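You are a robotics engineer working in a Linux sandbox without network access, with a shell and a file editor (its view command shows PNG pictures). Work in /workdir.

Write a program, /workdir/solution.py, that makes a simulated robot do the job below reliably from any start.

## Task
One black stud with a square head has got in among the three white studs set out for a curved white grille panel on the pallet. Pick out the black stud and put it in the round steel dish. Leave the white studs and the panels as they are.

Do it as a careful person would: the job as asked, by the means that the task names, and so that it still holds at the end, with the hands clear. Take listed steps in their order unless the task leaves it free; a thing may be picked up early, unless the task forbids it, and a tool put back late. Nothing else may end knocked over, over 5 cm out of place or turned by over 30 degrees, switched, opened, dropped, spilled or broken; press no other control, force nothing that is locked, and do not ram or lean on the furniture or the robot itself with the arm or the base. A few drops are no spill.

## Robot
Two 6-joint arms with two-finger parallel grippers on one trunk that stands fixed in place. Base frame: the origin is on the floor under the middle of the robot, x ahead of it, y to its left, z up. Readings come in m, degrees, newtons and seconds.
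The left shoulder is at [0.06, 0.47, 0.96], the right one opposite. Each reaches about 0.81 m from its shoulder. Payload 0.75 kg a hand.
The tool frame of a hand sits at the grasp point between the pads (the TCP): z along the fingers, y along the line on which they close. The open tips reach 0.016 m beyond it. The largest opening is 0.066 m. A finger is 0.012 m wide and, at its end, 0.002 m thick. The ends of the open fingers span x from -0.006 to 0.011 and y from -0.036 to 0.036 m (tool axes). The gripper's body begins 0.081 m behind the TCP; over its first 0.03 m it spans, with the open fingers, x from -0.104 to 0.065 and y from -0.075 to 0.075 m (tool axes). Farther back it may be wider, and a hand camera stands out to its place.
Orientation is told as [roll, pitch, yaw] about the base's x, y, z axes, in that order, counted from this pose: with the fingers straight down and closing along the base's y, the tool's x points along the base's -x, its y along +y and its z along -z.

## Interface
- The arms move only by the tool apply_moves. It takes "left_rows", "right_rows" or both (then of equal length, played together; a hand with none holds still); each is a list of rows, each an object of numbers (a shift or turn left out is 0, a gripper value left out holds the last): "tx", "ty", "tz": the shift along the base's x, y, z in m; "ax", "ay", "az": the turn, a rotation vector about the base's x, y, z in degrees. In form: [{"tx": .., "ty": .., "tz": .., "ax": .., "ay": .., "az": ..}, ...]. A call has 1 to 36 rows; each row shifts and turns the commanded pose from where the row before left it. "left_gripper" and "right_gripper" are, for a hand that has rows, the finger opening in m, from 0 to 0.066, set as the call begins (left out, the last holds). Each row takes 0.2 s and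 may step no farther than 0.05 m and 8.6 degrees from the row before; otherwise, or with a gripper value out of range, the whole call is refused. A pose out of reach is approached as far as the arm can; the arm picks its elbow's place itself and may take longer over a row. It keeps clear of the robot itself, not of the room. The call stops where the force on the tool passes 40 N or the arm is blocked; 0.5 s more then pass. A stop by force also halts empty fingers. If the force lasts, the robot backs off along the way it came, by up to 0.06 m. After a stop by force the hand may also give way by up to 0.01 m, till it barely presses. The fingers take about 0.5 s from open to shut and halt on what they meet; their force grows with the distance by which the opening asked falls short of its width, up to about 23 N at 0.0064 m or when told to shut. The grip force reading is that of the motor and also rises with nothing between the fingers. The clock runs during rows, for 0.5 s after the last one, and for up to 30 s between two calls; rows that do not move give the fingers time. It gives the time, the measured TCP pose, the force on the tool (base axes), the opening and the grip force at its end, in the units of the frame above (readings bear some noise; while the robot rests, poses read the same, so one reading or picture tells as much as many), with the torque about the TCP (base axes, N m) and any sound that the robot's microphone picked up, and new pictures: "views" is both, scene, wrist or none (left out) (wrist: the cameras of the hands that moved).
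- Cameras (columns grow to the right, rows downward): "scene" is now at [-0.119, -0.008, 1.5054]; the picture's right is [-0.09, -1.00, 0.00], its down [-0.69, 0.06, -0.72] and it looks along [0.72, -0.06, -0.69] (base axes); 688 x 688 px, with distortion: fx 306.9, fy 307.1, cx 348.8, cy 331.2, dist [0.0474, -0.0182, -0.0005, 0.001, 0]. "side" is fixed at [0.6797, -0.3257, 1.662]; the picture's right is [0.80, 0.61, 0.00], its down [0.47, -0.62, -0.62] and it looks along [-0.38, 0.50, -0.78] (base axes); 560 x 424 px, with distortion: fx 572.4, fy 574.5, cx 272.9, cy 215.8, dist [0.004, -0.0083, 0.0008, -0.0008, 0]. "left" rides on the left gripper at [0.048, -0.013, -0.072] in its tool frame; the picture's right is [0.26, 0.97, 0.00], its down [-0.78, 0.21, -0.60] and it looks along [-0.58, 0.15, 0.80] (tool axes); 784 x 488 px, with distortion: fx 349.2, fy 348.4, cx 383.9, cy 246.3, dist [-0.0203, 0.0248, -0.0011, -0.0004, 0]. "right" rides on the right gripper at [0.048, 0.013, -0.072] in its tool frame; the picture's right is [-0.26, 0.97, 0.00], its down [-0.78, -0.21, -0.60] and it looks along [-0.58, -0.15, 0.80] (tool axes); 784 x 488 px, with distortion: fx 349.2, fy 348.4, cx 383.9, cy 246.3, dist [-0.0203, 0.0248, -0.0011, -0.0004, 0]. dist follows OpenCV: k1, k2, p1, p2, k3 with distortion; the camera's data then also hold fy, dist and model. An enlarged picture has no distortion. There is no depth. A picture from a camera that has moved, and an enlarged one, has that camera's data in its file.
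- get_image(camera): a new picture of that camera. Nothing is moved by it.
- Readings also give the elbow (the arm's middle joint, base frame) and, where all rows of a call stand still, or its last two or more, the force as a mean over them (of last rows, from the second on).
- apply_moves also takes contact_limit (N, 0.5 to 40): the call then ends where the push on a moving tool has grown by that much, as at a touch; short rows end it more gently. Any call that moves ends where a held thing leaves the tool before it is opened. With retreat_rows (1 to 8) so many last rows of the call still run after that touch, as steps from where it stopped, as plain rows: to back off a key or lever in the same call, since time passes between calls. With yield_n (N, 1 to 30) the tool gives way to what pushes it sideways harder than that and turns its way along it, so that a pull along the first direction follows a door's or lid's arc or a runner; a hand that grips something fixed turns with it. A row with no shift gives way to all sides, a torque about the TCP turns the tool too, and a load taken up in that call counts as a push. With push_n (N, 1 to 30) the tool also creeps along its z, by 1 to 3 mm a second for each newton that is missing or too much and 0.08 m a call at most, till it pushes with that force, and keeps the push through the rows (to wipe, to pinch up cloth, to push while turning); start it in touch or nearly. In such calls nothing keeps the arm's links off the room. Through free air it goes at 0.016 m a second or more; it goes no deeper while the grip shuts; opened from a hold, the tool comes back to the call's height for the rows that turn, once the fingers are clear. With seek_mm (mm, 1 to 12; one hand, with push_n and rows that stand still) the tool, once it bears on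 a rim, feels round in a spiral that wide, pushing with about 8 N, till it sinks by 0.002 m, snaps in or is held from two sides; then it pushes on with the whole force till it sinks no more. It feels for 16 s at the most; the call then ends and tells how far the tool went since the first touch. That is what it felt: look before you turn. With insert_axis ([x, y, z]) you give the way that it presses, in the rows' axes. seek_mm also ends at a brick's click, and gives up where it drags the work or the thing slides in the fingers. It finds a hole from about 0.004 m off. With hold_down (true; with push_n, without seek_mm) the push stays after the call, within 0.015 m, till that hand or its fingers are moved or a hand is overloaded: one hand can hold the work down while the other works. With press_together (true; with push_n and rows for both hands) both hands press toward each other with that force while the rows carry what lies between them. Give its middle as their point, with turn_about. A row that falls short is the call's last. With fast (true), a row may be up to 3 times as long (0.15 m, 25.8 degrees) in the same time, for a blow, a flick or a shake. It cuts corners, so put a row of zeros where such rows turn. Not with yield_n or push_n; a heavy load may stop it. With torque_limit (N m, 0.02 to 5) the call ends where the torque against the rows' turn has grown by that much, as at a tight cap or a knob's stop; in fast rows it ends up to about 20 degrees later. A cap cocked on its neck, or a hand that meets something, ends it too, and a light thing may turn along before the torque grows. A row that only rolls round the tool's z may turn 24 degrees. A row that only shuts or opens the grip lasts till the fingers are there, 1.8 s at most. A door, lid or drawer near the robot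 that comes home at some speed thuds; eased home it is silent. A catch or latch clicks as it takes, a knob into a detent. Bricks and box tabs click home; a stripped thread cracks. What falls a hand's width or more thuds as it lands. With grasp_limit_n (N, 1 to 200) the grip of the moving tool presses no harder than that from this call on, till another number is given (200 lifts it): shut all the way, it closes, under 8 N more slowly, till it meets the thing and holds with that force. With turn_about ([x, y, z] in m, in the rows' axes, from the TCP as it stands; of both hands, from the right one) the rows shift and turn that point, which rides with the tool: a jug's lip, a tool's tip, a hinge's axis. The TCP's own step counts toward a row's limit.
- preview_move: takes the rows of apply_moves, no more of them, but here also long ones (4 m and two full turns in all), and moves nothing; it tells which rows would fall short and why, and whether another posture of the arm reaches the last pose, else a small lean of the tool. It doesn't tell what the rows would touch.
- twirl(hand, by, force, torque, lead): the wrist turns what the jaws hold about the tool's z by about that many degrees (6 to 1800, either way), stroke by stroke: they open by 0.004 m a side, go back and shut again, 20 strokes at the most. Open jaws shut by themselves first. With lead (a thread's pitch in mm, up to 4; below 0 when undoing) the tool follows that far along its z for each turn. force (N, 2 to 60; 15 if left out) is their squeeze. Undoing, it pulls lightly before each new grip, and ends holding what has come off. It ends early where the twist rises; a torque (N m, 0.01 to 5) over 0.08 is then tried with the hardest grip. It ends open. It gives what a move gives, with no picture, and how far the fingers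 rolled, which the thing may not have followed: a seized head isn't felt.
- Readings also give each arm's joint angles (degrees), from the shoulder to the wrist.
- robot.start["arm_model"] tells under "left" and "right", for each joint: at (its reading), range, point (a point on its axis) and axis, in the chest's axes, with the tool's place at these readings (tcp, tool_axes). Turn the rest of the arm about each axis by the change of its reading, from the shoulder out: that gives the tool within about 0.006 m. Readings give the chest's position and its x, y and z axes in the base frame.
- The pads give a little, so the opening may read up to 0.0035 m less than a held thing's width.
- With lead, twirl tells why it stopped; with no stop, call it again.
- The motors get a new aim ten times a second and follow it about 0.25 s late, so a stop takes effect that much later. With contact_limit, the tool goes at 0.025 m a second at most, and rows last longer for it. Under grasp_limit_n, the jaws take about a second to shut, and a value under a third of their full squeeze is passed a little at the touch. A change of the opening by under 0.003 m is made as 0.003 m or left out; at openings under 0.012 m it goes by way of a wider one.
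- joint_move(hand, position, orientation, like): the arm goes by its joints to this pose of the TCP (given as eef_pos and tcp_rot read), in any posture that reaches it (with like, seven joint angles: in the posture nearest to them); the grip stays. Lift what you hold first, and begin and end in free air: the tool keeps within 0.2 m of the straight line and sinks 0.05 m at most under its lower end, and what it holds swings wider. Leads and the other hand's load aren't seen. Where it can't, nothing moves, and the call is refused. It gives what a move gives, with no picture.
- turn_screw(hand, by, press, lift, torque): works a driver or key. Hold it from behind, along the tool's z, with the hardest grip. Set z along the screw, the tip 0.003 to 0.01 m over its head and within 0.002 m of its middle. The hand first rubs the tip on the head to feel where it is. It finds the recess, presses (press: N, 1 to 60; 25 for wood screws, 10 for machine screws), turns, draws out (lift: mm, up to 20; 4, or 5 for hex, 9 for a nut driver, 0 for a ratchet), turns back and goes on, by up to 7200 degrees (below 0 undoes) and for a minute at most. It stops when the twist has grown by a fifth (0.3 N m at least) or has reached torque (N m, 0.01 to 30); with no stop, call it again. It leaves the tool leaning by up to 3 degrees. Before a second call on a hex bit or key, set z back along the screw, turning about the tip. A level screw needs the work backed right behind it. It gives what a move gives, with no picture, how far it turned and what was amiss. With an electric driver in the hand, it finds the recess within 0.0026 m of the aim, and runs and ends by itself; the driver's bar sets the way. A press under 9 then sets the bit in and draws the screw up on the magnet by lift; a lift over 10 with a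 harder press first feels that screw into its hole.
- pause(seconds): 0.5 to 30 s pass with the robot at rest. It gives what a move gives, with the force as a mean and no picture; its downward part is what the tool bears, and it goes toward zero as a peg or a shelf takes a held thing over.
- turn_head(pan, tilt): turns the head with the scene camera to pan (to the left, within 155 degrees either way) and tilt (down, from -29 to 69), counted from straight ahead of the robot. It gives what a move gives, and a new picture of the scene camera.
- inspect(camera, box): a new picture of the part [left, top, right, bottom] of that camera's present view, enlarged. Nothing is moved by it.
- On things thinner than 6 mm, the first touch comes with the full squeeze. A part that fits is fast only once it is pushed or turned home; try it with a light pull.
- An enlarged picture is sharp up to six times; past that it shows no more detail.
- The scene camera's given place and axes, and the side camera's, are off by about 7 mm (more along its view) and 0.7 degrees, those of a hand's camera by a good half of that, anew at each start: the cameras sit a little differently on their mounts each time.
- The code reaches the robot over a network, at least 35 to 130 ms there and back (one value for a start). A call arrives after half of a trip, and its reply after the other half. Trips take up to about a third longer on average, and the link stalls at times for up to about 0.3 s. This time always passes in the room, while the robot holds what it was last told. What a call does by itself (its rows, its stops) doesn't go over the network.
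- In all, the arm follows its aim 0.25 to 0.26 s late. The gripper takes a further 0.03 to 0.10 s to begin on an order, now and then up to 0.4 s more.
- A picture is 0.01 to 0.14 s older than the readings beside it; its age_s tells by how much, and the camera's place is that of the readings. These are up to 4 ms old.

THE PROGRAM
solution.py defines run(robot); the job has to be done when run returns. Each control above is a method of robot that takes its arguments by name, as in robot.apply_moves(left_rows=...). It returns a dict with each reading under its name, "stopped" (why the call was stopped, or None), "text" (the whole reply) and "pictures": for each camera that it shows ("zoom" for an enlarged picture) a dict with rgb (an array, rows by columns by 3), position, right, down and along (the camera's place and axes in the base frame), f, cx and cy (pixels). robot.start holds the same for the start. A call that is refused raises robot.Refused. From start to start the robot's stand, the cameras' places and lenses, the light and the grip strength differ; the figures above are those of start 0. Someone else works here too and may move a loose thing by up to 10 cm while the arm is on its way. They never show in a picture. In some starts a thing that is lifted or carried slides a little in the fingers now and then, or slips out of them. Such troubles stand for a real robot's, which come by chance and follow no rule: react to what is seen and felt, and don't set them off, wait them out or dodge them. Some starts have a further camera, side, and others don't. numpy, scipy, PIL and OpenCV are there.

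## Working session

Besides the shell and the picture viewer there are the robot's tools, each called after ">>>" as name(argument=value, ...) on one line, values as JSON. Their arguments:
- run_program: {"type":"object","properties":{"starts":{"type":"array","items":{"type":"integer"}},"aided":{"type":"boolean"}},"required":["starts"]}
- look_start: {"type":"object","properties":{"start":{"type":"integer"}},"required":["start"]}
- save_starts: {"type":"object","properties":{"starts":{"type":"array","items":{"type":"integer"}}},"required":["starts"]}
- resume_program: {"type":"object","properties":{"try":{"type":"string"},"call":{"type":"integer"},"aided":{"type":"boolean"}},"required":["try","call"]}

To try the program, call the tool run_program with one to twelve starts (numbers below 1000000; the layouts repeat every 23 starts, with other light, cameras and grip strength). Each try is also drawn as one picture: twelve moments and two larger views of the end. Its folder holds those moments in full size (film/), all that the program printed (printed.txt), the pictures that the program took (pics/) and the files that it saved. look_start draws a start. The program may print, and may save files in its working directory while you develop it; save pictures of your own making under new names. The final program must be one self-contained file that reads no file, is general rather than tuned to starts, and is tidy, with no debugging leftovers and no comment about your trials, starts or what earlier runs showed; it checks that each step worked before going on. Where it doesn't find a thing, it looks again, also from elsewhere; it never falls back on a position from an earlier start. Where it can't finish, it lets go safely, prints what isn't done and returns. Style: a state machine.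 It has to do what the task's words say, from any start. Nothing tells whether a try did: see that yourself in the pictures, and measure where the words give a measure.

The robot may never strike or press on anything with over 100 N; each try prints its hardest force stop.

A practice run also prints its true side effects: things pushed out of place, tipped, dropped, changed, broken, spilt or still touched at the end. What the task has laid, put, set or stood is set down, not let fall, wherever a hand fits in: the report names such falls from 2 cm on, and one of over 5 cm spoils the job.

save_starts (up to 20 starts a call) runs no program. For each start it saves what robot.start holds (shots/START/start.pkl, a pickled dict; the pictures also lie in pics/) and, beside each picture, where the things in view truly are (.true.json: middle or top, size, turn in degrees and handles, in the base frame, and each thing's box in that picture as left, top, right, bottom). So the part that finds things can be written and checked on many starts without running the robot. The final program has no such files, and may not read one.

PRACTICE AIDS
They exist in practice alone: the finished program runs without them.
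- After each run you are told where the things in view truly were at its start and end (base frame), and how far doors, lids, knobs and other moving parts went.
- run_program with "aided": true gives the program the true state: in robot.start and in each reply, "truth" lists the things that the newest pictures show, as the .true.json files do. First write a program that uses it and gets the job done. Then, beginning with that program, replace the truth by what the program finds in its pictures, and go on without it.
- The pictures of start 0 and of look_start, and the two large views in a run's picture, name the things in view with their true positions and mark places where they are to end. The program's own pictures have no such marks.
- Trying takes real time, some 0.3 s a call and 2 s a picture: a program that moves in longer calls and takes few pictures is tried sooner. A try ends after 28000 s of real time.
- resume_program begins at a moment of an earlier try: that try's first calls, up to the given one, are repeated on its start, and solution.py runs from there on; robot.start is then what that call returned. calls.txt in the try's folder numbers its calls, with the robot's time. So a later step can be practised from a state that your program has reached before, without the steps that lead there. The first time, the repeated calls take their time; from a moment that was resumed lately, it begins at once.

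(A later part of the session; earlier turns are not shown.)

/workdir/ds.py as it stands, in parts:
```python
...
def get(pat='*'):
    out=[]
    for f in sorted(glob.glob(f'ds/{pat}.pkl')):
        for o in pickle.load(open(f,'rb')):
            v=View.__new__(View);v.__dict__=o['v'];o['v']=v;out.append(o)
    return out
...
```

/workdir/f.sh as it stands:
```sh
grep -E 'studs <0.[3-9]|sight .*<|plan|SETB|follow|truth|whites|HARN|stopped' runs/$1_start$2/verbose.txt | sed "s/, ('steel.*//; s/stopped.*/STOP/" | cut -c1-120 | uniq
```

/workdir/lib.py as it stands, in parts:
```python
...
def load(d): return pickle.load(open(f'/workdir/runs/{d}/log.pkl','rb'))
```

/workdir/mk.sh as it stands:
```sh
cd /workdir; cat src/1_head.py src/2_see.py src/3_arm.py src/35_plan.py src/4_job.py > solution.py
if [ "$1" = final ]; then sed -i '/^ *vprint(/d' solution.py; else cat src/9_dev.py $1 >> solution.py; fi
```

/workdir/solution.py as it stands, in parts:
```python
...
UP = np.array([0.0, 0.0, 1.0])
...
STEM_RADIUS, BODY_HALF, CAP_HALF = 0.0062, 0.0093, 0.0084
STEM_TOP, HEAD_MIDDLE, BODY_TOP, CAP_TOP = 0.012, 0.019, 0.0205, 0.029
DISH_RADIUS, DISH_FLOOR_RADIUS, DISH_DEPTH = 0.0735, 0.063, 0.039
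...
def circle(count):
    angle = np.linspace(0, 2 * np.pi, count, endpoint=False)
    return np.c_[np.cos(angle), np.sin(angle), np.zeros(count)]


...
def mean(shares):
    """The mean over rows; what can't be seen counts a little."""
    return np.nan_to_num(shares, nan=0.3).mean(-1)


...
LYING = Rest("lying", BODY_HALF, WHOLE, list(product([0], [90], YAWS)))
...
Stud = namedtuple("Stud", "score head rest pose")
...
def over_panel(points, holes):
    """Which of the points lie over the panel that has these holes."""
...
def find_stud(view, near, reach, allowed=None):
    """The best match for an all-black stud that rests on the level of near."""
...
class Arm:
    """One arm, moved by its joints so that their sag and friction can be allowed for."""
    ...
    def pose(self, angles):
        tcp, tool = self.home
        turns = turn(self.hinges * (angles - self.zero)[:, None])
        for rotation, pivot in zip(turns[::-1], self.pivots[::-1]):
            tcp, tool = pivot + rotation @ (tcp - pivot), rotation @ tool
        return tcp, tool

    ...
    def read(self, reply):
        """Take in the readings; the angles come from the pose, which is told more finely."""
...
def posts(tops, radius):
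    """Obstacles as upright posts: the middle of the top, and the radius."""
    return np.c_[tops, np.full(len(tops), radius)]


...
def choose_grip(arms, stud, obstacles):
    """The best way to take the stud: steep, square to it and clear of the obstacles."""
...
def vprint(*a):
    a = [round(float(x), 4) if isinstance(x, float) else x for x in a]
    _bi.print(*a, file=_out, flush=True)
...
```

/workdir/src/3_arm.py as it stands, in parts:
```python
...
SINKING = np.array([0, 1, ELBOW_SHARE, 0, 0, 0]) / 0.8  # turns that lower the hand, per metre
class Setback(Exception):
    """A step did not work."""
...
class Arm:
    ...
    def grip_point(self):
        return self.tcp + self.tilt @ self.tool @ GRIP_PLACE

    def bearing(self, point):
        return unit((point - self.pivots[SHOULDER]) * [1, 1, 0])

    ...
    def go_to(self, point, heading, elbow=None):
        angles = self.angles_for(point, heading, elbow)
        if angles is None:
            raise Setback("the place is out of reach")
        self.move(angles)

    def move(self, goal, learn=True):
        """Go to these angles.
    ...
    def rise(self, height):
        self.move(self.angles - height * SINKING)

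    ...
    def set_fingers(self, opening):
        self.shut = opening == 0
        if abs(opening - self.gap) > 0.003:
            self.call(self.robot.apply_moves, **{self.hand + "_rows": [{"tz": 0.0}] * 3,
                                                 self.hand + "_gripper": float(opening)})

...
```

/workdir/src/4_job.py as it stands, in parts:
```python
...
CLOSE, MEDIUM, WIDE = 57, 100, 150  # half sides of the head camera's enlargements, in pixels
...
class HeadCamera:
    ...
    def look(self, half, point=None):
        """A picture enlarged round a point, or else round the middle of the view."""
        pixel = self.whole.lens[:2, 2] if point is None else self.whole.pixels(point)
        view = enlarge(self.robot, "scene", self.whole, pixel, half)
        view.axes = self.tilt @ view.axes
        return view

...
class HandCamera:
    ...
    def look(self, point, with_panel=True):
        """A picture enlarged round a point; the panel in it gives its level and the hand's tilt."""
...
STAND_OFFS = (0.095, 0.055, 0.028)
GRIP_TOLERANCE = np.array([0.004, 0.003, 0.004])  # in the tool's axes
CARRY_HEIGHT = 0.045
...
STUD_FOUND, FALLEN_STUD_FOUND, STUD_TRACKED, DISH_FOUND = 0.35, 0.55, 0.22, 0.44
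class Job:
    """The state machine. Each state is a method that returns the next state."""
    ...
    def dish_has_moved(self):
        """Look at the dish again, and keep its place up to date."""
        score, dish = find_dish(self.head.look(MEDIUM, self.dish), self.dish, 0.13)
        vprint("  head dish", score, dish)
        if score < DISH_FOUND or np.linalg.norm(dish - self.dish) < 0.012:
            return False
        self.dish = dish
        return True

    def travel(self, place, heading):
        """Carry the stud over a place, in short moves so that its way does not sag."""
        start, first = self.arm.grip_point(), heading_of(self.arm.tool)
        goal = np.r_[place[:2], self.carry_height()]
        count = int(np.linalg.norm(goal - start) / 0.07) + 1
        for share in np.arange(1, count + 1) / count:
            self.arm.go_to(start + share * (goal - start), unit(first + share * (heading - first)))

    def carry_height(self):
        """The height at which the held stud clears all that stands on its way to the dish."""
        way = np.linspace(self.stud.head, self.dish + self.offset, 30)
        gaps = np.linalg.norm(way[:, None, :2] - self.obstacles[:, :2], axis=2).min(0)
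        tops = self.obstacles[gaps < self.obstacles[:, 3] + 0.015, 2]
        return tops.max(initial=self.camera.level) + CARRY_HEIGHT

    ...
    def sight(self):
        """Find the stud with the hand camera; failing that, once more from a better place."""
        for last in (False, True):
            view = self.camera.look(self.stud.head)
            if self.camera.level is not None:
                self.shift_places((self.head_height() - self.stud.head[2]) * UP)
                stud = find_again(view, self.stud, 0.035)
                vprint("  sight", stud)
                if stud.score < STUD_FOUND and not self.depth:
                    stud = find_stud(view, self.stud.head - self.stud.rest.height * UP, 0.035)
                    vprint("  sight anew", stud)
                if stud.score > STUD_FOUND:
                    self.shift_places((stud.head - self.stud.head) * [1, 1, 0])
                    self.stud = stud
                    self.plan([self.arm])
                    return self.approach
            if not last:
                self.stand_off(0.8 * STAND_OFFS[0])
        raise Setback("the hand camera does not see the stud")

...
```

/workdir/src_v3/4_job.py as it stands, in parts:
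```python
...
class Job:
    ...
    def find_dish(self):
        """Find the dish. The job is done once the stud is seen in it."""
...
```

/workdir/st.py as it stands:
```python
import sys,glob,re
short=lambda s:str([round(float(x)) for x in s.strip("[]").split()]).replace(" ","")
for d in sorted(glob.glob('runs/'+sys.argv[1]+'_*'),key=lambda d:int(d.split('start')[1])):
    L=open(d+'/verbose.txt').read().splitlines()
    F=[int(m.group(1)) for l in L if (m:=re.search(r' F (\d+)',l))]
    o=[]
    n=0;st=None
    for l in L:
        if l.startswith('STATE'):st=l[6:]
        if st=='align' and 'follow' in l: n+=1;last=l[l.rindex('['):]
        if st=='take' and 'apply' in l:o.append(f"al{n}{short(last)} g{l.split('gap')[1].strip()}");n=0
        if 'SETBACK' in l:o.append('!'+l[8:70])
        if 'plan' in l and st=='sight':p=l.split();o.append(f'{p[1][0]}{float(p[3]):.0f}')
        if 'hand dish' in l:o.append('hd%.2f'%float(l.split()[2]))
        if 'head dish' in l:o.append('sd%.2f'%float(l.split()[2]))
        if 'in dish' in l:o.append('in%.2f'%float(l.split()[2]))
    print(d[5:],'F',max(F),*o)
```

```bash
cd /workdir && python - <<'EOF'
j=open('src/4_job.py').read()
a=j.index('        score, dish = find_dish(self.head.look(MEDIUM');b=j.index('    def travel')
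j=j[:a]+'''        view = self.head.look(MEDIUM, self.dish)
        score, dish = find_dish(view, self.dish, 0.13)
        vprint("  head dish", score, dish)
        if score < max(DISH_FOUND, 1.15 * find_dish(view, self.dish, 0.008)[0]):
            return False
        self.dish = dish
        return True

'''+j[b:]
j=j.replace("self.stud, 0.035)","self.stud, SIGHT_REACH)").replace("self.stud.rest.height * UP, 0.035)","self.stud.rest.height * UP, SIGHT_REACH)")
j=j.replace("GRIP_TOLERANCE =","SIGHT_REACH = 0.04  # how far the head's place for the stud may be off\nGRIP_TOLERANCE =",1)
open('src/4_job.py','w').write(j)
EOF
sh mk.sh final; cat > t12.py <<'EOF'
import pickle,numpy as np,time
from multiprocessing import Pool
from ds import get
exec(open('solution.py').read())
class R: pass
r=R();r.start=pickle.load(open('shots/0/start.pkl','rb'))
arms=[Arm(r,h) for h in('left','right')]
o=[o for o in get('021_start54') if o['kind']=='head' and o['v'].lens[0,0]>1500][1]
st=find_stud(o['v'],np.r_[o['tr']['centre'][:2],o['level']],.04)
sh=np.array([.663,-.003,.96])-np.r_[st.head[:2],o['level']]
holes=o['holes']+sh;W=np.array([[.701,-.027,.96],[.703,.001,.96],[.704,.029,.96]])
def one(k):
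    g=np.random.default_rng(k)
    lay=[np.zeros(3),np.array([0,.05,0])][k%2]
    while 1:
        a=g.uniform(0,6.3);p=np.array([.663,-.003,.96])+g.uniform(.02,.1)*np.array([np.cos(a),np.sin(a),0])
        if over_panel(p[None],holes)[0] and np.linalg.norm(W-p,axis=1).min()>.028:break
    obs=np.r_[posts(W+lay+CAP_TOP*UP,.012),posts(holes+lay,.018),posts(np.array([.48,.03,.96])+lay+DISH_RADIUS*circle(48),.003)]
    s=Stud(1,p+lay+BODY_HALF*UP,LYING,np.array([0,90,g.uniform(0,360)]))
    t=time.time()
    try:G=choose_grip(arms,s,obs);return (*(p+lay)[:2],s.pose[2],G.cost,np.degrees(G.steep),(np.degrees(np.arctan2(G.heading[1],G.heading[0]))-s.pose[2]+90)%180-90,G.opening,time.time()-t)
    except Setback:return (*(p+lay)[:2],s.pose[2],99,0,0,0,time.time()-t)
A=np.array(Pool(2).map(one,range(160)))
np.set_printoptions(precision=3,suppress=True,linewidth=200)
print(np.percentile(A[:,3],[25,50,75,90]),A[:,-1].mean());print(A[np.argsort(-A[:,3])][:14,:-1]);print(np.histogram(np.abs(A[:,5]),range(0,100,10))[0])
EOF
time python t12.py
```

```text
[0.774 2.511 4.131 6.707] 1.9382542461156844
[[  0.676   0.013  35.026  19.767  18.328  -6.966   0.033]
 [  0.698  -0.061 103.991  13.741  29.881 -61.342   0.046]
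 [  0.709   0.073  58.696  13.079  30.405  89.832   0.043]
 [  0.676   0.015 150.525  12.531  26.947   3.064   0.033]
 [  0.695  -0.054 340.415  10.872  26.116  72.779   0.046]
 [  0.678  -0.015  87.8    10.718  19.997 -31.476   0.041]
 [  0.667   0.018 287.135  10.453  32.368  36.203   0.042]
 [  0.67    0.01  108.06    9.419  22.756 -79.883   0.045]
 [  0.688  -0.014 129.946   8.542  23.872  86.008   0.044]
 [  0.704  -0.066  77.792   8.524  24.383 -25.721   0.039]
 [  0.668   0.009 313.221   8.209  24.759  84.978   0.044]
 [  0.678  -0.019 105.958   7.554  27.451 -79.843   0.045]
 [  0.671   0.037  17.803   7.359  29.446 -33.125   0.041]
 [  0.664   0.025 202.823   7.119  19.203   6.496   0.033]]
[68 38 14  5  0  0  1  6 28]
real	2m41.191s
user	3m55.397s
sys	0m0.324s
```

```bash
cd /workdir && cat > src/h_lay.py <<'EOF'

# ---- dev harness: lay the stud on its side somewhere on the panel, once
_carry = Job.carry
def _rng(robot):
    return np.random.default_rng(int(abs(robot.start['pictures']['scene']['position'][0]) * 1e7 + abs(robot.start['pictures']['scene']['f']) * 1e3))
def carry(self):
    if getattr(self, '_dropped', False):
        return _carry(self)
    self._dropped = True
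    rng = _rng(self.robot)
    arm = self.arm
    side = 1 if arm.hand == 'left' else -1
    spot = np.r_[self.stud.head[:2], self.carry_height()] + [rng.uniform(-0.015, 0.005), side * rng.uniform(0.0, 0.08), 0]
    heading = arm.bearing(spot)
    arm.go_to(spot, heading)
    twist = np.zeros(6); twist[5] = rng.choice([-1, 1]) * np.radians(50)
    arm.move(arm.angles + twist, learn=False)
    arm.move(arm.angles + (arm.grip_point()[2] - self.camera.level - 0.026) * SINKING, learn=False)
    vprint('HARNESS', spot)
    arm.set_fingers(0.032)
    arm.rise(0.04)
    raise Setback('harness')
Job.carry = carry
_rate = rate_grip
def rate_grip(arm, swing, stud, obstacles):
    g = _rate(arm, swing, stud, obstacles)
    if g and stud.rest is LYING:
        skew = abs((np.degrees(np.arctan2(g.heading[1], g.heading[0])) - stud.pose[2] + 90) % 180 - 90)
        if skew > 65: g = g._replace(cost=g.cost - 7)
    return g
EOF
sh mk.sh src/h_lay.py
```

```text
(no output)
```

>>> run_program(starts=[70,71,72,73,74,75,76,77,78,79], aided=true)

```text
start 70: the program ran to its end; ended at 62 s after 51 calls; force stops 0; side effects: none; picture: runs/023_start70/film.png
truly, at the start (base frame, m): grille stud middle [0.663, 0.047, 0.974], turned -90.0 degrees; steel parts dish middle [0.48, 0.08, 0.941], turned -90.0 degrees; left-hand grille panel middle [0.608, 0.079, 0.953], turned -90.0 degrees
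truly, at the end (base frame, m): grille stud middle [0.483, 0.086, 0.943], turned -137.0 degrees; steel parts dish middle [0.48, 0.08, 0.941], turned -90.0 degrees
Setback in carry: it found no way there; nothing moved
Done: the black stud is in the dish.

start 71: the program ran to its end; ended at 99 s after 81 calls; force stops 2, the hardest at 40 N; side effects: none; picture: runs/023_start71/film.png
truly, at the start (base frame, m): grille stud middle [0.663, -0.003, 0.974], turned -90.0 degrees; steel parts dish middle [0.48, 0.03, 0.941], turned -90.0 degrees; left-hand grille panel middle [0.608, 0.029, 0.953], turned -90.0 degrees
truly, at the end (base frame, m): grille stud middle [0.481, 0.026, 0.943], turned 1.0 degrees; steel parts dish middle [0.48, 0.03, 0.941], turned -90.0 degrees
Setback in carry: harness
Done: the black stud is in the dish.

start 72: the program ran to its end; ended at 88 s after 73 calls; force stops 0; side effects: none; picture: runs/023_start72/film.png
truly, at the start (base frame, m): grille stud middle [0.613, -0.003, 0.974], turned -90.0 degrees; steel parts dish middle [0.43, 0.03, 0.941], turned -90.0 degrees; left-hand grille panel middle [0.558, 0.029, 0.953], turned -90.0 degrees; grille stud middle [0.651, -0.027, 0.974], turned -90.0 degrees; grille stud middle [0.653, 0.001, 0.974], turned -90.0 degrees; grille stud middle [0.654, 0.029, 0.974], turned -90.0 degrees
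truly, at the end (base frame, m): grille stud middle [0.443, 0.025, 0.943], turned -140.0 degrees; steel parts dish middle [0.43, 0.03, 0.941], turned -90.0 degrees
Setback in carry: harness
Done: the black stud is in the dish.

start 73: the program ran to its end; ended at 94 s after 75 calls; force stops 0; side effects: white stud tipped; white stud was pushed out of place; white stud was to be left alone; picture: runs/023_start73/film.png
truly, at the start (base frame, m): grille stud middle [0.663, 0.047, 0.974], turned -90.0 degrees; steel parts dish middle [0.48, 0.08, 0.941], turned -90.0 degrees; left-hand grille panel middle [0.608, 0.079, 0.953], turned -90.0 degrees
truly, at the end (base frame, m): grille stud middle [0.485, 0.075, 0.943], turned 39.0 degrees; steel parts dish middle [0.48, 0.08, 0.941], turned -90.0 degrees
Setback in carry: harness
Done: the black stud is in the dish.

start 74: the program ran to its end; ended at 94 s after 76 calls; force stops 0; side effects: none; picture: runs/023_start74/film.png
truly, at the start (base frame, m): grille stud middle [0.663, -0.003, 0.974], turned -90.0 degrees; steel parts dish middle [0.48, 0.03, 0.941], turned -90.0 degrees; left-hand grille panel middle [0.608, 0.029, 0.953], turned -90.0 degrees
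truly, at the end (base frame, m): grille stud middle [0.468, 0.027, 0.943], turned -24.0 degrees; steel parts dish middle [0.48, 0.03, 0.941], turned -90.0 degrees
Setback in carry: harness
Done: the black stud is in the dish.

start 75: the program ran to its end; ended at 93 s after 78 calls; force stops 1, the hardest at 40 N; side effects: none; picture: runs/023_start75/film.png
truly, at the start (base frame, m): grille stud middle [0.613, -0.003, 0.974], turned -90.0 degrees; steel parts dish middle [0.43, 0.03, 0.941], turned -90.0 degrees; left-hand grille panel middle [0.558, 0.029, 0.953], turned -90.0 degrees; grille stud middle [0.651, -0.027, 0.974], turned -90.0 degrees; grille stud middle [0.653, 0.001, 0.974], turned -90.0 degrees; grille stud middle [0.654, 0.029, 0.974], turned -90.0 degrees
truly, at the end (base frame, m): grille stud middle [0.423, 0.026, 0.943], turned -128.0 degrees; steel parts dish middle [0.43, 0.03, 0.941], turned -90.0 degrees
Setback in carry: harness
Done: the black stud is in the dish.

start 76: the program ran to its end; ended at 98 s after 79 calls; force stops 1, the hardest at 40 N; side effects: none; picture: runs/023_start76/film.png
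truly, at the start (base frame, m): grille stud middle [0.663, 0.047, 0.974], turned -90.0 degrees; steel parts dish middle [0.48, 0.08, 0.941], turned -90.0 degrees; left-hand grille panel middle [0.608, 0.079, 0.953], turned -90.0 degrees
truly, at the end (base frame, m): grille stud middle [0.476, 0.085, 0.943], turned 136.0 degrees; steel parts dish middle [0.48, 0.08, 0.941], turned -90.0 degrees
Setback in carry: harness
Done: the black stud is in the dish.

start 77: the program ran to its end; ended at 120 s after 93 calls; force stops 1, the hardest at 40 N; side effects: none; picture: runs/023_start77/film.png
truly, at the start (base frame, m): grille stud middle [0.663, -0.003, 0.974], turned -90.0 degrees; steel parts dish middle [0.48, 0.03, 0.941], turned -90.0 degrees; left-hand grille panel middle [0.608, 0.029, 0.953], turned -90.0 degrees
truly, at the end (base frame, m): grille stud middle [0.493, 0.03, 0.943], turned 62.0 degrees; steel parts dish middle [0.48, 0.03, 0.941], turned -90.0 degrees
Setback in carry: harness
Setback in approach: the stud is no longer where it was
Done: the black stud is in the dish.

start 78: the program ran to its end; ended at 129 s after 98 calls; force stops 0; side effects: none; picture: runs/023_start78/film.png
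truly, at the start (base frame, m): grille stud middle [0.613, -0.003, 0.974], turned -90.0 degrees; steel parts dish middle [0.43, 0.03, 0.941], turned -90.0 degrees; left-hand grille panel middle [0.558, 0.029, 0.953], turned -90.0 degrees; grille stud middle [0.651, -0.027, 0.974], turned -90.0 degrees; grille stud middle [0.654, 0.029, 0.974], turned -90.0 degrees; grille stud middle [0.653, 0.001, 0.974], turned -90.0 degrees
truly, at the end (base frame, m): grille stud middle [0.429, 0.03, 0.943], turned -36.0 degrees; steel parts dish middle [0.43, 0.03, 0.941], turned -90.0 degrees
Setback in carry: harness
Setback in align: the stud is no longer where it was
Done: the black stud is in the dish.

start 79: the program ran to its end; ended at 57 s after 49 calls; force stops 0; side effects: none; picture: runs/023_start79/film.png
truly, at the start (base frame, m): grille stud middle [0.663, 0.047, 0.974], turned -90.0 degrees; steel parts dish middle [0.48, 0.08, 0.941], turned -90.0 degrees; left-hand grille panel middle [0.608, 0.079, 0.953], turned -90.0 degrees
truly, at the end (base frame, m): grille stud middle [0.476, 0.085, 0.943], turned -133.0 degrees; steel parts dish middle [0.48, 0.08, 0.941], turned -90.0 degrees
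Setback in carry: it found no way there; nothing moved
Done: the black stud is in the dish.
```

```bash
cd /workdir && python st.py 023 | sed 's/ sd0...//g; s/ in0...//g' | cut -c1-170; for s in 73 78 77; do echo == $s; sh f.sh 023 $s | sed -n '/HARN/,$p' | head -$((s==73?20:17)); done; for s in 71 72 74 75 76; do sh f.sh 023 $s | sed -n '/HARN/,$p' | grep -E 'sight|plan' | tail -2 | tr '\n' ' '; echo; done
```

```text
023_start70 F 33 l-25 al1[3,2,1] g0.0182 !carry: it found no way there; nothing moved
023_start71 F 39 l-38 al1[-3,1,-1] g0.0241 !carry: harness l-37 al2[-1,-2,-1] g0.0207
023_start72 F 35 l-30 al1[-1,0,-1] g0.0153 !carry: harness l-18 al1[2,-1,3] g0.018
023_start73 F 36 l-25 al1[3,3,2] g0.0181 !carry: harness l-53 al1[0,-2,1] g0.0304
023_start74 F 36 r38 al1[2,0,1] g0.0251 !carry: harness r26 al1[-1,-1,-1] g0.0278
023_start75 F 38 r21 al1[0,0,0] g0.018 !carry: harness r69 al1[-2,-1,-1] g0.0279
023_start76 F 39 l-25 al1[3,1,4] g0.0237 !carry: harness l-51 al1[-3,2,-2] g0.0278
023_start77 F 33 l-38 al1[1,-1,1] g0.0252 !carry: harness r38 !approach: the stud is no longer where it was l-16 al1[0,1,1] g0.0293
023_start78 F 36 r20 al1[0,1,0] g0.0179 !carry: harness r9 !align: the stud is no longer where it was r9 al2[1,1,-2] g0.0179
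023_start79 F 33 l-25 al1[1,0,2] g0.0179 !carry: it found no way there; nothing moved
== 73
HARNESS [0.6627 0.07   1.0116]
      truth [('grille', [0.657, 0.063, 0.974], 49, -90.0)
      truth [('grille', [0.678, 0.063, 0.97], 89, -69.0)
SETBACK carry: harness
      truth [('grille', [0.678, 0.063, 0.969], 90, -69.0)
  studs <0.59 [0.6818 0.0477 0.9538] upside down [  0. 180.   3.]>
  whites [ 0.0294 -0.0376  0.0309  0.0179  0.0345 -0.009 ]
  plan left 2.7714 -13.741 35.7983 0.0368
  sight <0.31 [0.6704 0.0635 0.9734] upside down [  0. 180.  -5.]>
  sight anew <0.58 [0.6797 0.0643 0.9727] lying [ 0.  90.  19.5]>
  plan left 4.6094 -53.2105 33.2611 0.0456
  follow <0.49 [0.6793 0.071  0.9783] lying [ 0.  90.   8.5]> [ 9.3173  5.8182 46.3051]
  follow <0.58 [0.681  0.0706 0.9774] lying [ 0.  90.  16.5]> [ 8.2072  0.848  30.9125]
  follow <0.65 [0.6817 0.0718 0.9747] lying [ 0.  90.  38.5]> [ 0.1127 -2.2426  1.3384]
      truth [('grille', [0.679, 0.063, 0.97], 89, -69.0)
      truth [('grille', [0.68, 0.064, 1.01], 86, -69.0)
      truth [('grille', [0.617, 0.072, 1.009], 93, -65.0)
      truth [('grille', [0.549, 0.079, 1.006], 97, -63.0)
      truth [('grille', [0.483, 0.085, 1.005], 99, -61.0)
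      truth [('grille', [0.483, 0.082, 0.962], 101, -63.0)
== 78
HARNESS [ 0.6128 -0.0262  1.0085]
      truth [('grille', [0.613, -0.023, 0.975], 41, -93.0)
      truth [('grille', [0.627, -0.011, 0.968], 40, -92.0)
SETBACK carry: harness
  studs <0.54 [ 0.6239 -0.0155  0.9765] lying [ 0. 90.  0.]>
  whites [ 0.0196 -0.0151  0.0211  0.0389  0.0166  0.0104]
  plan right 18.0636 8.7582 30.3116 0.0338
  sight <0.35 [ 0.6371 -0.0101  0.9751] lying [ 0. 90. 16.]>
  sight anew <0.41 [ 0.622  -0.0125  0.9848] standing [ 0.  0. 39.]>
  plan right 16.3216 9.1515 32.3189 0.0387
  follow <0.43 [ 0.6172 -0.0115  0.9832] standing [ 0.  0. 47.]> [16.21   -0.2844 54.1158]
  follow <0.60 [ 0.6182 -0.0114  0.9798] standing [ 0.  0. 36.]> [ 5.6625 -0.1487 29.0649]
  follow <-0.07 [ 0.6178 -0.0106  0.9741] standing [ 0.  0. 46.]> [5.6767 0.804  3.2825]
SETBACK align: the stud is no longer where it was
  studs <0.54 [ 0.6239 -0.0155  0.9765] lying [ 0. 90.  0.]>
  whites [ 0.0196 -0.0151  0.0211  0.0389  0.0166  0.0104]
  plan right 17.1555 9.1515 32.8304 0.0339
== 77
HARNESS [0.6589 0.0236 1.0029]
      truth [('grille', [0.679, 0.009, 0.969], 90, 139.0)
SETBACK carry: harness
  studs <0.71 [0.6625 0.0168 0.9671] lying [  0.  90. 230.]>
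  whites [ 0.0248 -0.0319  0.0263  0.0236]
  plan right 9.8936 37.8078 20.236 0.0345
  sight <0.63 [0.6702 0.0065 0.9756] lying [  0.  90. 230.]>
  plan right 7.528 37.9641 25.0608 0.0344
      truth [('grille', [0.662, 0.03, 0.97], 90, 178.0)
      truth [('grille', [0.663, 0.03, 0.969], 90, -177.0)
  follow <-0.29 [0.6668 0.0184 0.9747] lying [  0.  90. 252.]> [17.7932 10.7624 59.6567]
SETBACK approach: the stud is no longer where it was
    48 joint r t 65.3 [0.637, -0.0186, 1.0832] [38.3, 49.5, 0.0, 26.8, -1.1, 43.0, 0.2] F 9 gap 0.0341 STOP
  studs <0.80 [0.6498 0.0367 0.9671] lying [  0.  90. 273.]>
  whites [ 0.0375 -0.0518  0.039   0.0037  0.039  -0.024 ]
  plan left 2.7315 -16.5923 29.1344 0.0457
  sight <0.86 [0.6674 0.0309 0.9656] lying [  0.  90. 276.]>
  sight <0.50 [0.6588 0.0212 0.9725] corner in a hole [ 39.   99.  319.5]>   plan left 1.2295 -36.845 34.1828 0.0398 
  sight <0.80 [0.603  0.0447 0.9621] stem in a hole [ 0.   0.  75.5]>   plan left 0.0688 -18.0765 50.6849 0.0336 
  sight <0.61 [ 0.6638 -0.0264  0.9684] lying [  0.   90.  115.5]>   plan right -0.8333 26.2947 30.3432 0.0432 
  sight <0.53 [ 0.613  -0.0185  0.9758] lying [  0.   90.  337.5]>   plan right 1.9759 69.2479 38.1059 0.0434 
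  sight <0.86 [0.6648 0.1103 0.9761] lying [  0.  90. 217.]>   plan left -2.9136 -50.7388 44.6644 0.0435 
```

```bash
cd /workdir && cat mk.sh && wc -l src/*.py && cat src/1_head.py src/2_see.py
```

```text
cd /workdir; cat src/1_head.py src/2_see.py src/3_arm.py src/35_plan.py src/4_job.py > solution.py
if [ "$1" = final ]; then sed -i '/^ *vprint(/d' solution.py; else cat src/9_dev.py $1 >> solution.py; fi
   72 src/1_head.py
  363 src/2_see.py
   64 src/35_plan.py
  184 src/3_arm.py
  354 src/4_job.py
   36 src/9_dev.py
   35 src/h_drop.py
   17 src/h_hand.py
   30 src/h_lay.py
 1155 total
"""Pick the black stud off the grille panel and set it down in the steel dish.

The head camera finds the stud and the dish. The hand camera then guides the
fingers: the panel's holes tell how the hand truly stands over the panel, and
the fingers' outlines tell how the camera sits on the hand.

Lengths are in metres and angles in radians unless a name says otherwise.
"""
from collections import namedtuple
from itertools import product

import cv2
import numpy as np
from scipy import ndimage
from scipy.optimize import least_squares
from scipy.spatial.transform import Rotation

UP = np.array([0.0, 0.0, 1.0])

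# The parts.
HOLE_RADIUS, HOLE_PITCH = 0.0072, 0.0253
STEM_RADIUS, BODY_HALF, CAP_HALF = 0.0062, 0.0093, 0.0084
STEM_TOP, HEAD_MIDDLE, BODY_TOP, CAP_TOP = 0.012, 0.019, 0.0205, 0.029
DISH_RADIUS, DISH_FLOOR_RADIUS, DISH_DEPTH = 0.0735, 0.063, 0.039
RESTING_DEPTH = 0.027  # how far below the dish's rim a thing in it rests
PALLET_DEPTH = 0.04  # how far the pallet lies below the panel's face and the dish's rim

# A finger's outline in the tool frame, y counted outward from its pad:
# outer edge, the two corners of the tip, inner edge.
FINGER = 1e-3 * np.array([[16.1, 16.6, -20.0], [8.9, 0.45, 16.4],
                          [-1.2, 0.1, 15.55], [-19.2, 5.1, -35.0]])


def turn(rotvec):
    return Rotation.from_rotvec(rotvec).as_matrix()


def unit(v):
    return v / np.linalg.norm(v, axis=-1, keepdims=True)


def circle(count):
    angle = np.linspace(0, 2 * np.pi, count, endpoint=False)
    return np.c_[np.cos(angle), np.sin(angle), np.zeros(count)]


def grid(centre, reach, step):
    """Points of a level disc."""
    ticks = np.arange(-round(reach / step), round(reach / step) + 1) * step
    shifts = np.stack(np.meshgrid(ticks, ticks, [0.0]), -1).reshape(-1, 3)
    return centre + shifts[np.linalg.norm(shifts, axis=1) <= reach + 1e-9]


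def merged(known, new, spacing):
    """The known points, and those of the new ones that lie apart from them."""
    gaps = np.linalg.norm(new[:, None] - known, axis=2).min(1, initial=np.inf)
    return np.r_[known, new[gaps > spacing]]


def ramp(values, low, high):
    return np.clip((values - low) / (high - low), 0, 1)


def mean(shares):
    """The mean over rows; what can't be seen counts a little."""
    return np.nan_to_num(shares, nan=0.3).mean(-1)


def sample(image, pixels, outside=0.0):
    return ndimage.map_coordinates(image, [pixels[..., 1], pixels[..., 0]],
                                   order=1, cval=outside)


# ---------------------------------------------------------------- seeing

WHITE = 240  # the grey of a white surface in full light


class View:
    """An undistorted grey picture with its camera's place and axes."""

    def __init__(self, picture):
        self.lens = np.array([[picture["f"], 0, picture["cx"]],
                              [0, picture.get("fy", picture["f"]), picture["cy"]],
                              [0, 0, 1.0]])
        grey = np.asarray(picture["rgb"], np.float32).mean(2)
        if picture.get("dist") is not None:
            grey = cv2.undistort(grey, self.lens, np.array(picture["dist"], float))
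        self.grey = cv2.GaussianBlur(grey, (0, 0), 0.7)
        self.origin = np.array(picture["position"], float)
        self.axes = Rotation.from_matrix(
            np.c_[picture["right"], picture["down"], picture["along"]]).as_matrix()
        log = cv2.GaussianBlur(np.log(self.grey + 8), (0, 0), 1.2)
        self.slopes = cv2.Sobel(log, -1, 1, 0) / 8, cv2.Sobel(log, -1, 0, 1) / 8

    def pixels(self, points):
        seen = (points - self.origin) @ (self.axes @ self.lens.T)
        return seen[..., :2] / np.maximum(seen[..., 2:], 1e-4)

    def rays(self, pixels):
        ones = np.ones_like(pixels[..., :1])
        return np.concatenate([pixels, ones], -1) @ (self.axes @ np.linalg.inv(self.lens)).T

    def onto_level(self, points, level):
        """Where the lines of sight to these points meet a level."""
        rays = points - self.origin
        return self.origin + rays * (level - self.origin[2]) / rays[..., 2:]

    def middle(self, level):
        """The point of this level in the middle of the picture."""
        return self.onto_level(self.origin + self.rays(np.array(self.grey.shape[::-1]) / 2), level)

    def tones(self, points):
        """The grey at these points as a share of white; NaN where they can't be seen."""
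        return sample(self.grey, self.pixels(points), np.nan) / WHITE

    def lightness(self, points):
        """The mean over rows of points: 0 for a stud's black, 1 for the panel's white."""
        return mean(ramp(self.tones(points), 0.25, 0.5))

    def normals(self, points, tangents):
        """Where in the picture it goes across edges with these tangents."""
        along = unit(self.pixels(points + 1e-4 * unit(tangents)) - self.pixels(points) + 1e-9)
        return along[..., ::-1] * [1, -1]

    def edge(self, pixels, normals):
        """The strength of an edge with these normals at these pixels."""
        gx, gy = (sample(slope, pixels) for slope in self.slopes)
        across = np.abs(gx * normals[..., 0] + gy * normals[..., 1])
        along = np.abs(gx * normals[..., 1] - gy * normals[..., 0])
        return np.maximum(across - 2 * along, 0)


def find_holes(view):
    """Outlines of the dark ellipses in white surfaces."""
    white = (view.grey > 0.68 * np.percentile(view.grey, 97)).astype(np.uint8)
    contours, tree = cv2.findContours(white, cv2.RETR_CCOMP, cv2.CHAIN_APPROX_NONE)
    ring, steps = circle(24)[:, :2], np.arange(-2.5, 2.51, 0.25)
    outlines = []
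    for contour, links in zip(contours, tree[0] if contours else []):
        if links[3] < 0 or len(contour) < 24:
            continue
        centre, size, angle = cv2.fitEllipse(contour)
        half, axes = np.array(size) / 2, turn(np.radians(angle) * UP)[:2, :2]
        if not half.min() > 3.5:
            continue
        radii = np.linalg.norm((contour[:, 0] - centre) @ axes / half, axis=1)
        if np.abs(radii - 1).max() > 0.08 + 1 / half.min():
            continue
        points, out = ring * half @ axes.T + centre, unit(ring / half @ axes.T)
        profiles = sample(view.grey, points[:, None] + out[:, None] * steps[:, None])
        weights = np.maximum(np.gradient(profiles, axis=1), 0) ** 4 + 1e-9
        outlines.append(points + out * (weights @ steps / weights.sum(1))[:, None])
    return np.array(outlines)


def circle_centres(outlines):
    mean = outlines.mean(1, keepdims=True)
    points = outlines - mean
    normal = points.transpose(0, 2, 1) @ points + 1e-15 * np.eye(2)
    moment = points.transpose(0, 2, 1) @ (points ** 2).sum(-1, keepdims=True)
    return mean[:, 0] + np.linalg.solve(normal, moment)[..., 0] / 2


Panel = namedtuple("Panel", "tilt drop holes")


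def fit_panel(view, tilt_doubt):
    """The panel's face as the holes show it, or None.

    tilt is the turn that makes the camera's axes true, drop the camera's height
    over the face, holes the holes' middles as seen from the camera's place.
    """
    outlines = find_holes(view)
    if len(outlines) < 6:
        return None
    sizes = np.sqrt([cv2.contourArea(o.astype(np.float32)) / np.pi for o in outlines])

    rays = view.rays(outlines)

    def flat(x):
        true = rays @ turn([x[0], x[1], 0]).T
        return true[..., :2] * x[2] / np.maximum(-true[..., 2:], 0.01)

    def misfit(x):
        points = flat(x)
        radii = np.linalg.norm(points - circle_centres(points)[:, None], axis=2)
        return (radii / HOLE_RADIUS - 1) * sizes[:, None]

    def errors(x, kept):
        return np.r_[np.arcsinh(2 * misfit(x)[kept]).ravel() / 2, x[:2] / tilt_doubt]

    x = np.array([0.0, 0.0, 1.0])
    x[2] = 1 / np.median(misfit(x).mean(1) / sizes + 1)
    kept = np.ones(len(outlines), bool)
    for _ in range(2):
        x = least_squares(errors, x, args=(kept,), x_scale=[0.01, 0.01, 0.001], max_nfev=40).x
        kept = np.sqrt((misfit(x) ** 2).mean(1)) < 0.5 + 0.03 * sizes
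        if kept.sum() < 6:
            return None
    centres = circle_centres(flat(x)[kept])
    gaps = np.sort(np.linalg.norm(centres[:, None] - centres, axis=2), axis=1)[:, 1]
    gaps = gaps[np.abs(gaps / HOLE_PITCH - 1) < 0.12]
    if len(gaps) < 4 or np.hypot(x[0], x[1]) > np.radians(12):
        return None
    holes = np.c_[centres, np.full(len(centres), -x[2])] * HOLE_PITCH / np.median(gaps)
    return Panel(turn([x[0], x[1], 0]), -holes[0, 2], holes)


def fit_fingers(view, tcp, tool, gap):
    """How far the hand camera sits from its told place, in the tool's axes.

    Gives the share of the fingers' outline that was found, and the shift.
    """
    points, tangents = [], []
    for side in (-1, 1):
        corners = (FINGER + [0, gap / 2, 0]) * [1, side, 1] @ tool.T
        for k, count, first, last in ((0, 12, 0.3, 0.97), (1, 6, 0.15, 0.85), (2, 12, 0.03, 0.7)):
            edge = corners[k + 1] - corners[k]
            points += [corners[k] + share * edge for share in np.linspace(first, last, count)]
            tangents += [edge] * count
    points = np.array(points)
    normals = view.normals(tcp + points, np.array(tangents))
    ticks = np.arange(-16, 17) * 1e-3
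    shifts = np.stack(np.meshgrid(ticks, ticks, ticks), -1).reshape(-1, 3)
    shifts = shifts[np.linalg.norm(shifts, axis=1) < 0.017]
    strength = view.edge(view.pixels(tcp + points - shifts[:, None]), normals)
    votes = (strength / (strength + 0.02)).mean(1)

    def drawn(x):
        return view.pixels(tcp + (points - x[:3]) @ turn(x[3:]))

    fits = []
    for _ in range(5):
        x = np.r_[shifts[votes.argmax()], 0, 0, 0]
        votes[np.linalg.norm(shifts - x[:3], axis=1) < 0.003] = 0
        for width in (5, 3, 2):
            steps = np.arange(-width, width + 0.01, 0.2)
            lines = drawn(x)[:, None] + normals[:, None] * steps[:, None]
            strength = view.edge(lines, normals[:, None])
            peak = strength.argmax(1)
            found = (peak > 0) & (peak < len(steps) - 1) & (strength.max(1) > 0.01)
            marks = lines[np.arange(len(peak)), peak]
            x = least_squares(
                lambda x: np.r_[((drawn(x) - marks) * normals).sum(1)[found] / 0.7, x / 0.0055],
                x, loss="soft_l1", x_scale=0.001, max_nfev=20).x
        miss = ((drawn(x) - marks) * normals).sum(1)
        fits.append(((found * np.exp(-miss ** 2 / 2)).mean(), x[:3] @ tool))
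    return max(fits, key=lambda fit: fit[0])


def hide_fingers(view, tcp, tool, gap):
    """Keep the black fingers from passing for a stud."""
    for side in (-1, 1):
        corners = view.pixels(tcp + (FINGER + [0, gap / 2, 0]) * [1, side, 1] @ tool.T)
        cv2.fillConvexPoly(view.grey, np.int32(corners), np.nan)


def stud_solids():
    """Corner points of the stem, the body and the cap, about the head's middle."""
    def square(half, z):
        return [[sx * a, sy * b, z] for sx in (-1, 1) for sy in (-1, 1)
                for a, b in ((half, half - 0.0007), (half - 0.0007, half))]

    stem = np.r_[circle(16) * STEM_RADIUS, circle(16) * STEM_RADIUS + STEM_TOP * UP]
    body = square(BODY_HALF, STEM_TOP) + square(BODY_HALF, BODY_TOP)
    cap = (square(CAP_HALF, BODY_TOP) + square(CAP_HALF, CAP_TOP - 0.002)
           + square(CAP_HALF - 0.0015, CAP_TOP))
    return [np.array(solid) - HEAD_MIDDLE * UP for solid in (stem, body, cap)]


STEM, BODY, CAP = stud_solids()

# The ways a stud can rest: its head's height, the parts that show, and its poses
# (roll, tilt and yaw in degrees).
Rest = namedtuple("Rest", "name height solids poses")
WHOLE, YAWS = (STEM, BODY, CAP), np.arange(0, 360, 22.5)
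STANDING = Rest("standing", HEAD_MIDDLE, WHOLE, list(product([0], [0], YAWS[:4])))
IN_A_HOLE = Rest("stem in a hole", HEAD_MIDDLE - STEM_TOP, (BODY, CAP), STANDING.poses)
UPSIDE_DOWN = Rest("upside down", CAP_TOP - HEAD_MIDDLE, WHOLE, list(product([0], [180], YAWS[:4])))
LYING = Rest("lying", BODY_HALF, WHOLE, list(product([0], [90], YAWS)))
TILTED = Rest("corner in a hole", 0.0105, WHOLE, list(product([45], [125], YAWS)))

Stud = namedtuple("Stud", "score head rest pose")
NO_STUD = Stud(0.0, None, None, None)


def posed_solids(rest, pose):
    axes = Rotation.from_euler("zyz", pose, degrees=True).as_matrix()
    return [solid @ axes.T for solid in rest.solids]


def facing(view, point):
    """Two directions across the line of sight to a point, and that line."""
    sight = unit(point - view.origin)
    across = unit(np.cross(sight, UP + 1e-6))
    return np.array([across, np.cross(sight, across), sight])


def silhouette(view, head, solids, margin):
    """Offsets from a stud's head to points just inside the outline of these solids,
    just outside it, and all over it, on a plane that faces the camera."""
    scale, half = 4000, 110
    frame = facing(view, head)
    mask = np.zeros((2 * half, 2 * half), np.uint8)
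    for solid in solids:
        seen = solid @ frame.T
        flat = seen[:, :2] / (1 + seen[:, 2:] / np.linalg.norm(head - view.origin))
        cv2.fillConvexPoly(mask, cv2.convexHull(np.int32(np.round(flat * scale) + half)), 1)
    line = max(cv2.findContours(mask, cv2.RETR_EXTERNAL, cv2.CHAIN_APPROX_NONE)[0], key=len)[:, 0]
    picks = np.linspace(0, len(line), 48, endpoint=False).astype(int)
    outward = unit((line[(picks + 5) % len(line)] - line[picks - 5])[:, ::-1] * [-1, 1])
    depth = cv2.distanceTransform(mask, cv2.DIST_L2, 5) / scale
    filling = np.argwhere(depth[::14, ::14] > margin)[:, ::-1] * 14
    parts = line[picks] - margin * scale * outward, line[picks] + margin * scale * outward, filling
    return [(cells - half) / scale @ frame[:2] for cells in parts]


def best_match(view, heads, rest, poses, margin):
    """The place and pose among these at which a black stud fits the picture best."""
    studs = []
    for pose in poses:
        offsets = silhouette(view, heads.mean(0), posed_solids(rest, pose), margin)
        inner, outer, filling = (view.tones(heads[:, None] + part) for part in offsets)
        contrast = np.log((outer + 0.03) / (inner + 0.03))
        outline = mean(ramp(contrast, 0.15, 0.8) + 0.4 * ramp(-contrast, 0.15, 0.8))
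        too_light = 1.5 * mean(ramp(inner, 0.3, 0.55)) + 3 * mean(ramp(filling, 0.3, 0.55))
        girth = np.linalg.norm(np.diff(offsets[1], axis=0), axis=1).sum()
        scores = (outline - too_light) * girth / 0.1
        studs.append(Stud(scores.max(), heads[scores.argmax()], rest, np.array(pose)))
    return max(studs, key=lambda stud: stud.score)


def refine(view, stud, plane, reach):
    """Shift a match within a plane, and turn it, till it fits best."""
    for span, step, twist, margin in ((reach, 0.001, 8, 0.001), (0.0012, 0.0003, 3, 0.0005)):
        for axis in np.eye(3)[::-1][:3 if stud.rest is TILTED else 1]:
            heads = stud.head + grid(np.zeros(3), span, step) @ plane
            poses = stud.pose + twist * np.arange(-2, 3)[:, None] * axis
            stud, span = best_match(view, heads, stud.rest, poses, margin), min(span, 0.003)
    return best_match(view, stud.head[None], stud.rest, [stud.pose], 0.001)


def find_again(view, stud, reach):
    """The best match for a stud that was seen from elsewhere."""
    heads = grid(stud.head, reach, 0.0015)
    poses = stud.pose + np.arange(-30, 31, 15)[:, None] * UP
    return refine(view, best_match(view, heads, stud.rest, poses, 0.0015), np.eye(3), 0.004)


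def over_panel(points, holes):
    """Which of the points lie over the panel that has these holes."""
    gaps = np.linalg.norm(points[:, None, :2] - holes[:, :2], axis=2)
    hulls = [cv2.convexHull(np.float32(holes[row < 0.1, :2])) if (row < 0.1).sum() > 2 else None
             for row in gaps]
    return np.array([hull is not None and cv2.pointPolygonTest(hull, point[:2].tolist(), True) > -0.014
                     for hull, point in zip(hulls, points)], bool)


def find_stud(view, near, reach, allowed=None):
    """The best match for an all-black stud that rests on the level of near."""
    core = 0.0055 * np.r_[np.eye(3), -np.eye(3)]
    around = 0.019 * circle(12) @ facing(view, near)
    rough = []
    for rest in (STANDING, IN_A_HOLE, UPSIDE_DOWN, LYING, TILTED):
        heads = grid(near + rest.height * UP, reach, 0.002)
        inner, outer = (mean(view.tones(heads[:, None] + part)) for part in (core, around))
        heads = heads[(inner < 0.3) & (outer > 1.5 * inner)]
        if allowed:
            heads = heads[allowed(heads)]
        tiles = np.unique(np.round((heads - near) / 0.03), axis=0, return_inverse=True)[1].ravel()
        rough += ranked(best_match(view, heads[tiles == tile], rest, rest.poses, 0.0015)
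                        for tile in np.unique(tiles))[:3]
    return ranked([NO_STUD] + [refine(view, stud, np.eye(3), 0.004) for stud in rough])[0]


def ranked(studs):
    return sorted(studs, key=lambda stud: -stud.score)


def find_white_studs(view, near, reach):
    """The feet of the studs with a white cap over a black body and stem."""
    right, _, sight = facing(view, near)
    axes = 1e-3 * np.array([-unit(sight * [1, 1, 0]), right, UP])
    cap = np.array([(x, y, z) for x, z in ((0, 29), (8, 26)) for y in (-5, 0, 5)]) @ axes
    black = np.array([(9, y, z) for y in (-7, 0, 7) for z in (14, 18)]
                     + [(6, y, z) for y in (-3, 3) for z in (2, 5)]) @ axes
    face = np.array([(4, -9, 0), (4, 9, 0), (8, -7, 0), (8, 7, 0), (10, 0, 0)]) @ axes
    feet = grid(near, reach, 0.0015)
    scores = (view.lightness(feet[:, None] + cap) + view.lightness(feet[:, None] + face)
              - 3 * view.lightness(feet[:, None] + black))
    found = []
    while scores.max() > 1.2:
        found.append(feet[scores.argmax()])
        scores[np.linalg.norm(feet - found[-1], axis=1) < 0.016] = 0
    return np.reshape(found, (-1, 3))


def find_dish(view, near, reach):
    """The score and the middle of the best match for the dish's rim on the level of near."""
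    spokes = circle(72)
    far = spokes @ unit((near - view.origin) * [1, 1, 0]) > 0.2
    offsets = np.r_[spokes * DISH_RADIUS, spokes[far] * DISH_FLOOR_RADIUS - DISH_DEPTH * UP]
    tangents = np.cross(UP, np.r_[spokes, spokes[far]])
    for span, step, slack in ((reach, 0.004, (-0.002, 0, 0.002)), (0.005, 0.001, (-0.001, 0, 0.001))):
        middles = grid(near, span, step)
        points = middles[:, None] + offsets
        normals = view.normals(points, tangents)
        strength = np.max([view.edge(view.pixels(points + s * np.cross(tangents, UP)), normals)
                           for s in slack], axis=0)
        scores = (strength / (strength + 0.02)).mean(1)
        near = middles[scores.argmax()]
    return scores.max(), near


def stud_in_dish(view, dish):
    """Whether a patch of a stud's size in the dish is far darker than the steel round it."""
    heads = grid(dish + (BODY_HALF - RESTING_DEPTH) * UP, DISH_FLOOR_RADIUS - BODY_HALF, 0.002)
    core, ring = (view.tones(heads[:, None] + shape @ facing(view, dish))
                  for shape in (grid(np.zeros(3), 0.006, 0.003), 0.021 * circle(24)))
    vprint("  in dish", np.nanmin(np.percentile(core, 80, axis=1) / np.percentile(ring, 30, axis=1)))
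    return np.any(np.percentile(core, 80, axis=1) < 0.55 * np.percentile(ring, 30, axis=1))


def darkened(before, now, near, reach):
    """The spots on the level of near that have darkened most between two pictures."""
    spots = grid(near, reach, 0.003)
    patches = spots[:, None] + grid(np.zeros(3), 0.006, 0.003) @ facing(now, near)
    shares = (now.tones(patches).mean(1) + 0.02) / (before.tones(patches).mean(1) + 0.02)
    shares = np.nan_to_num(shares, nan=1.0)
    found = []
    while shares.min() < 0.7 and len(found) < 8:
        found.append(spots[shares.argmin()])
        shares[np.linalg.norm(spots - found[-1], axis=1) < 0.03] = 1
    return found
```

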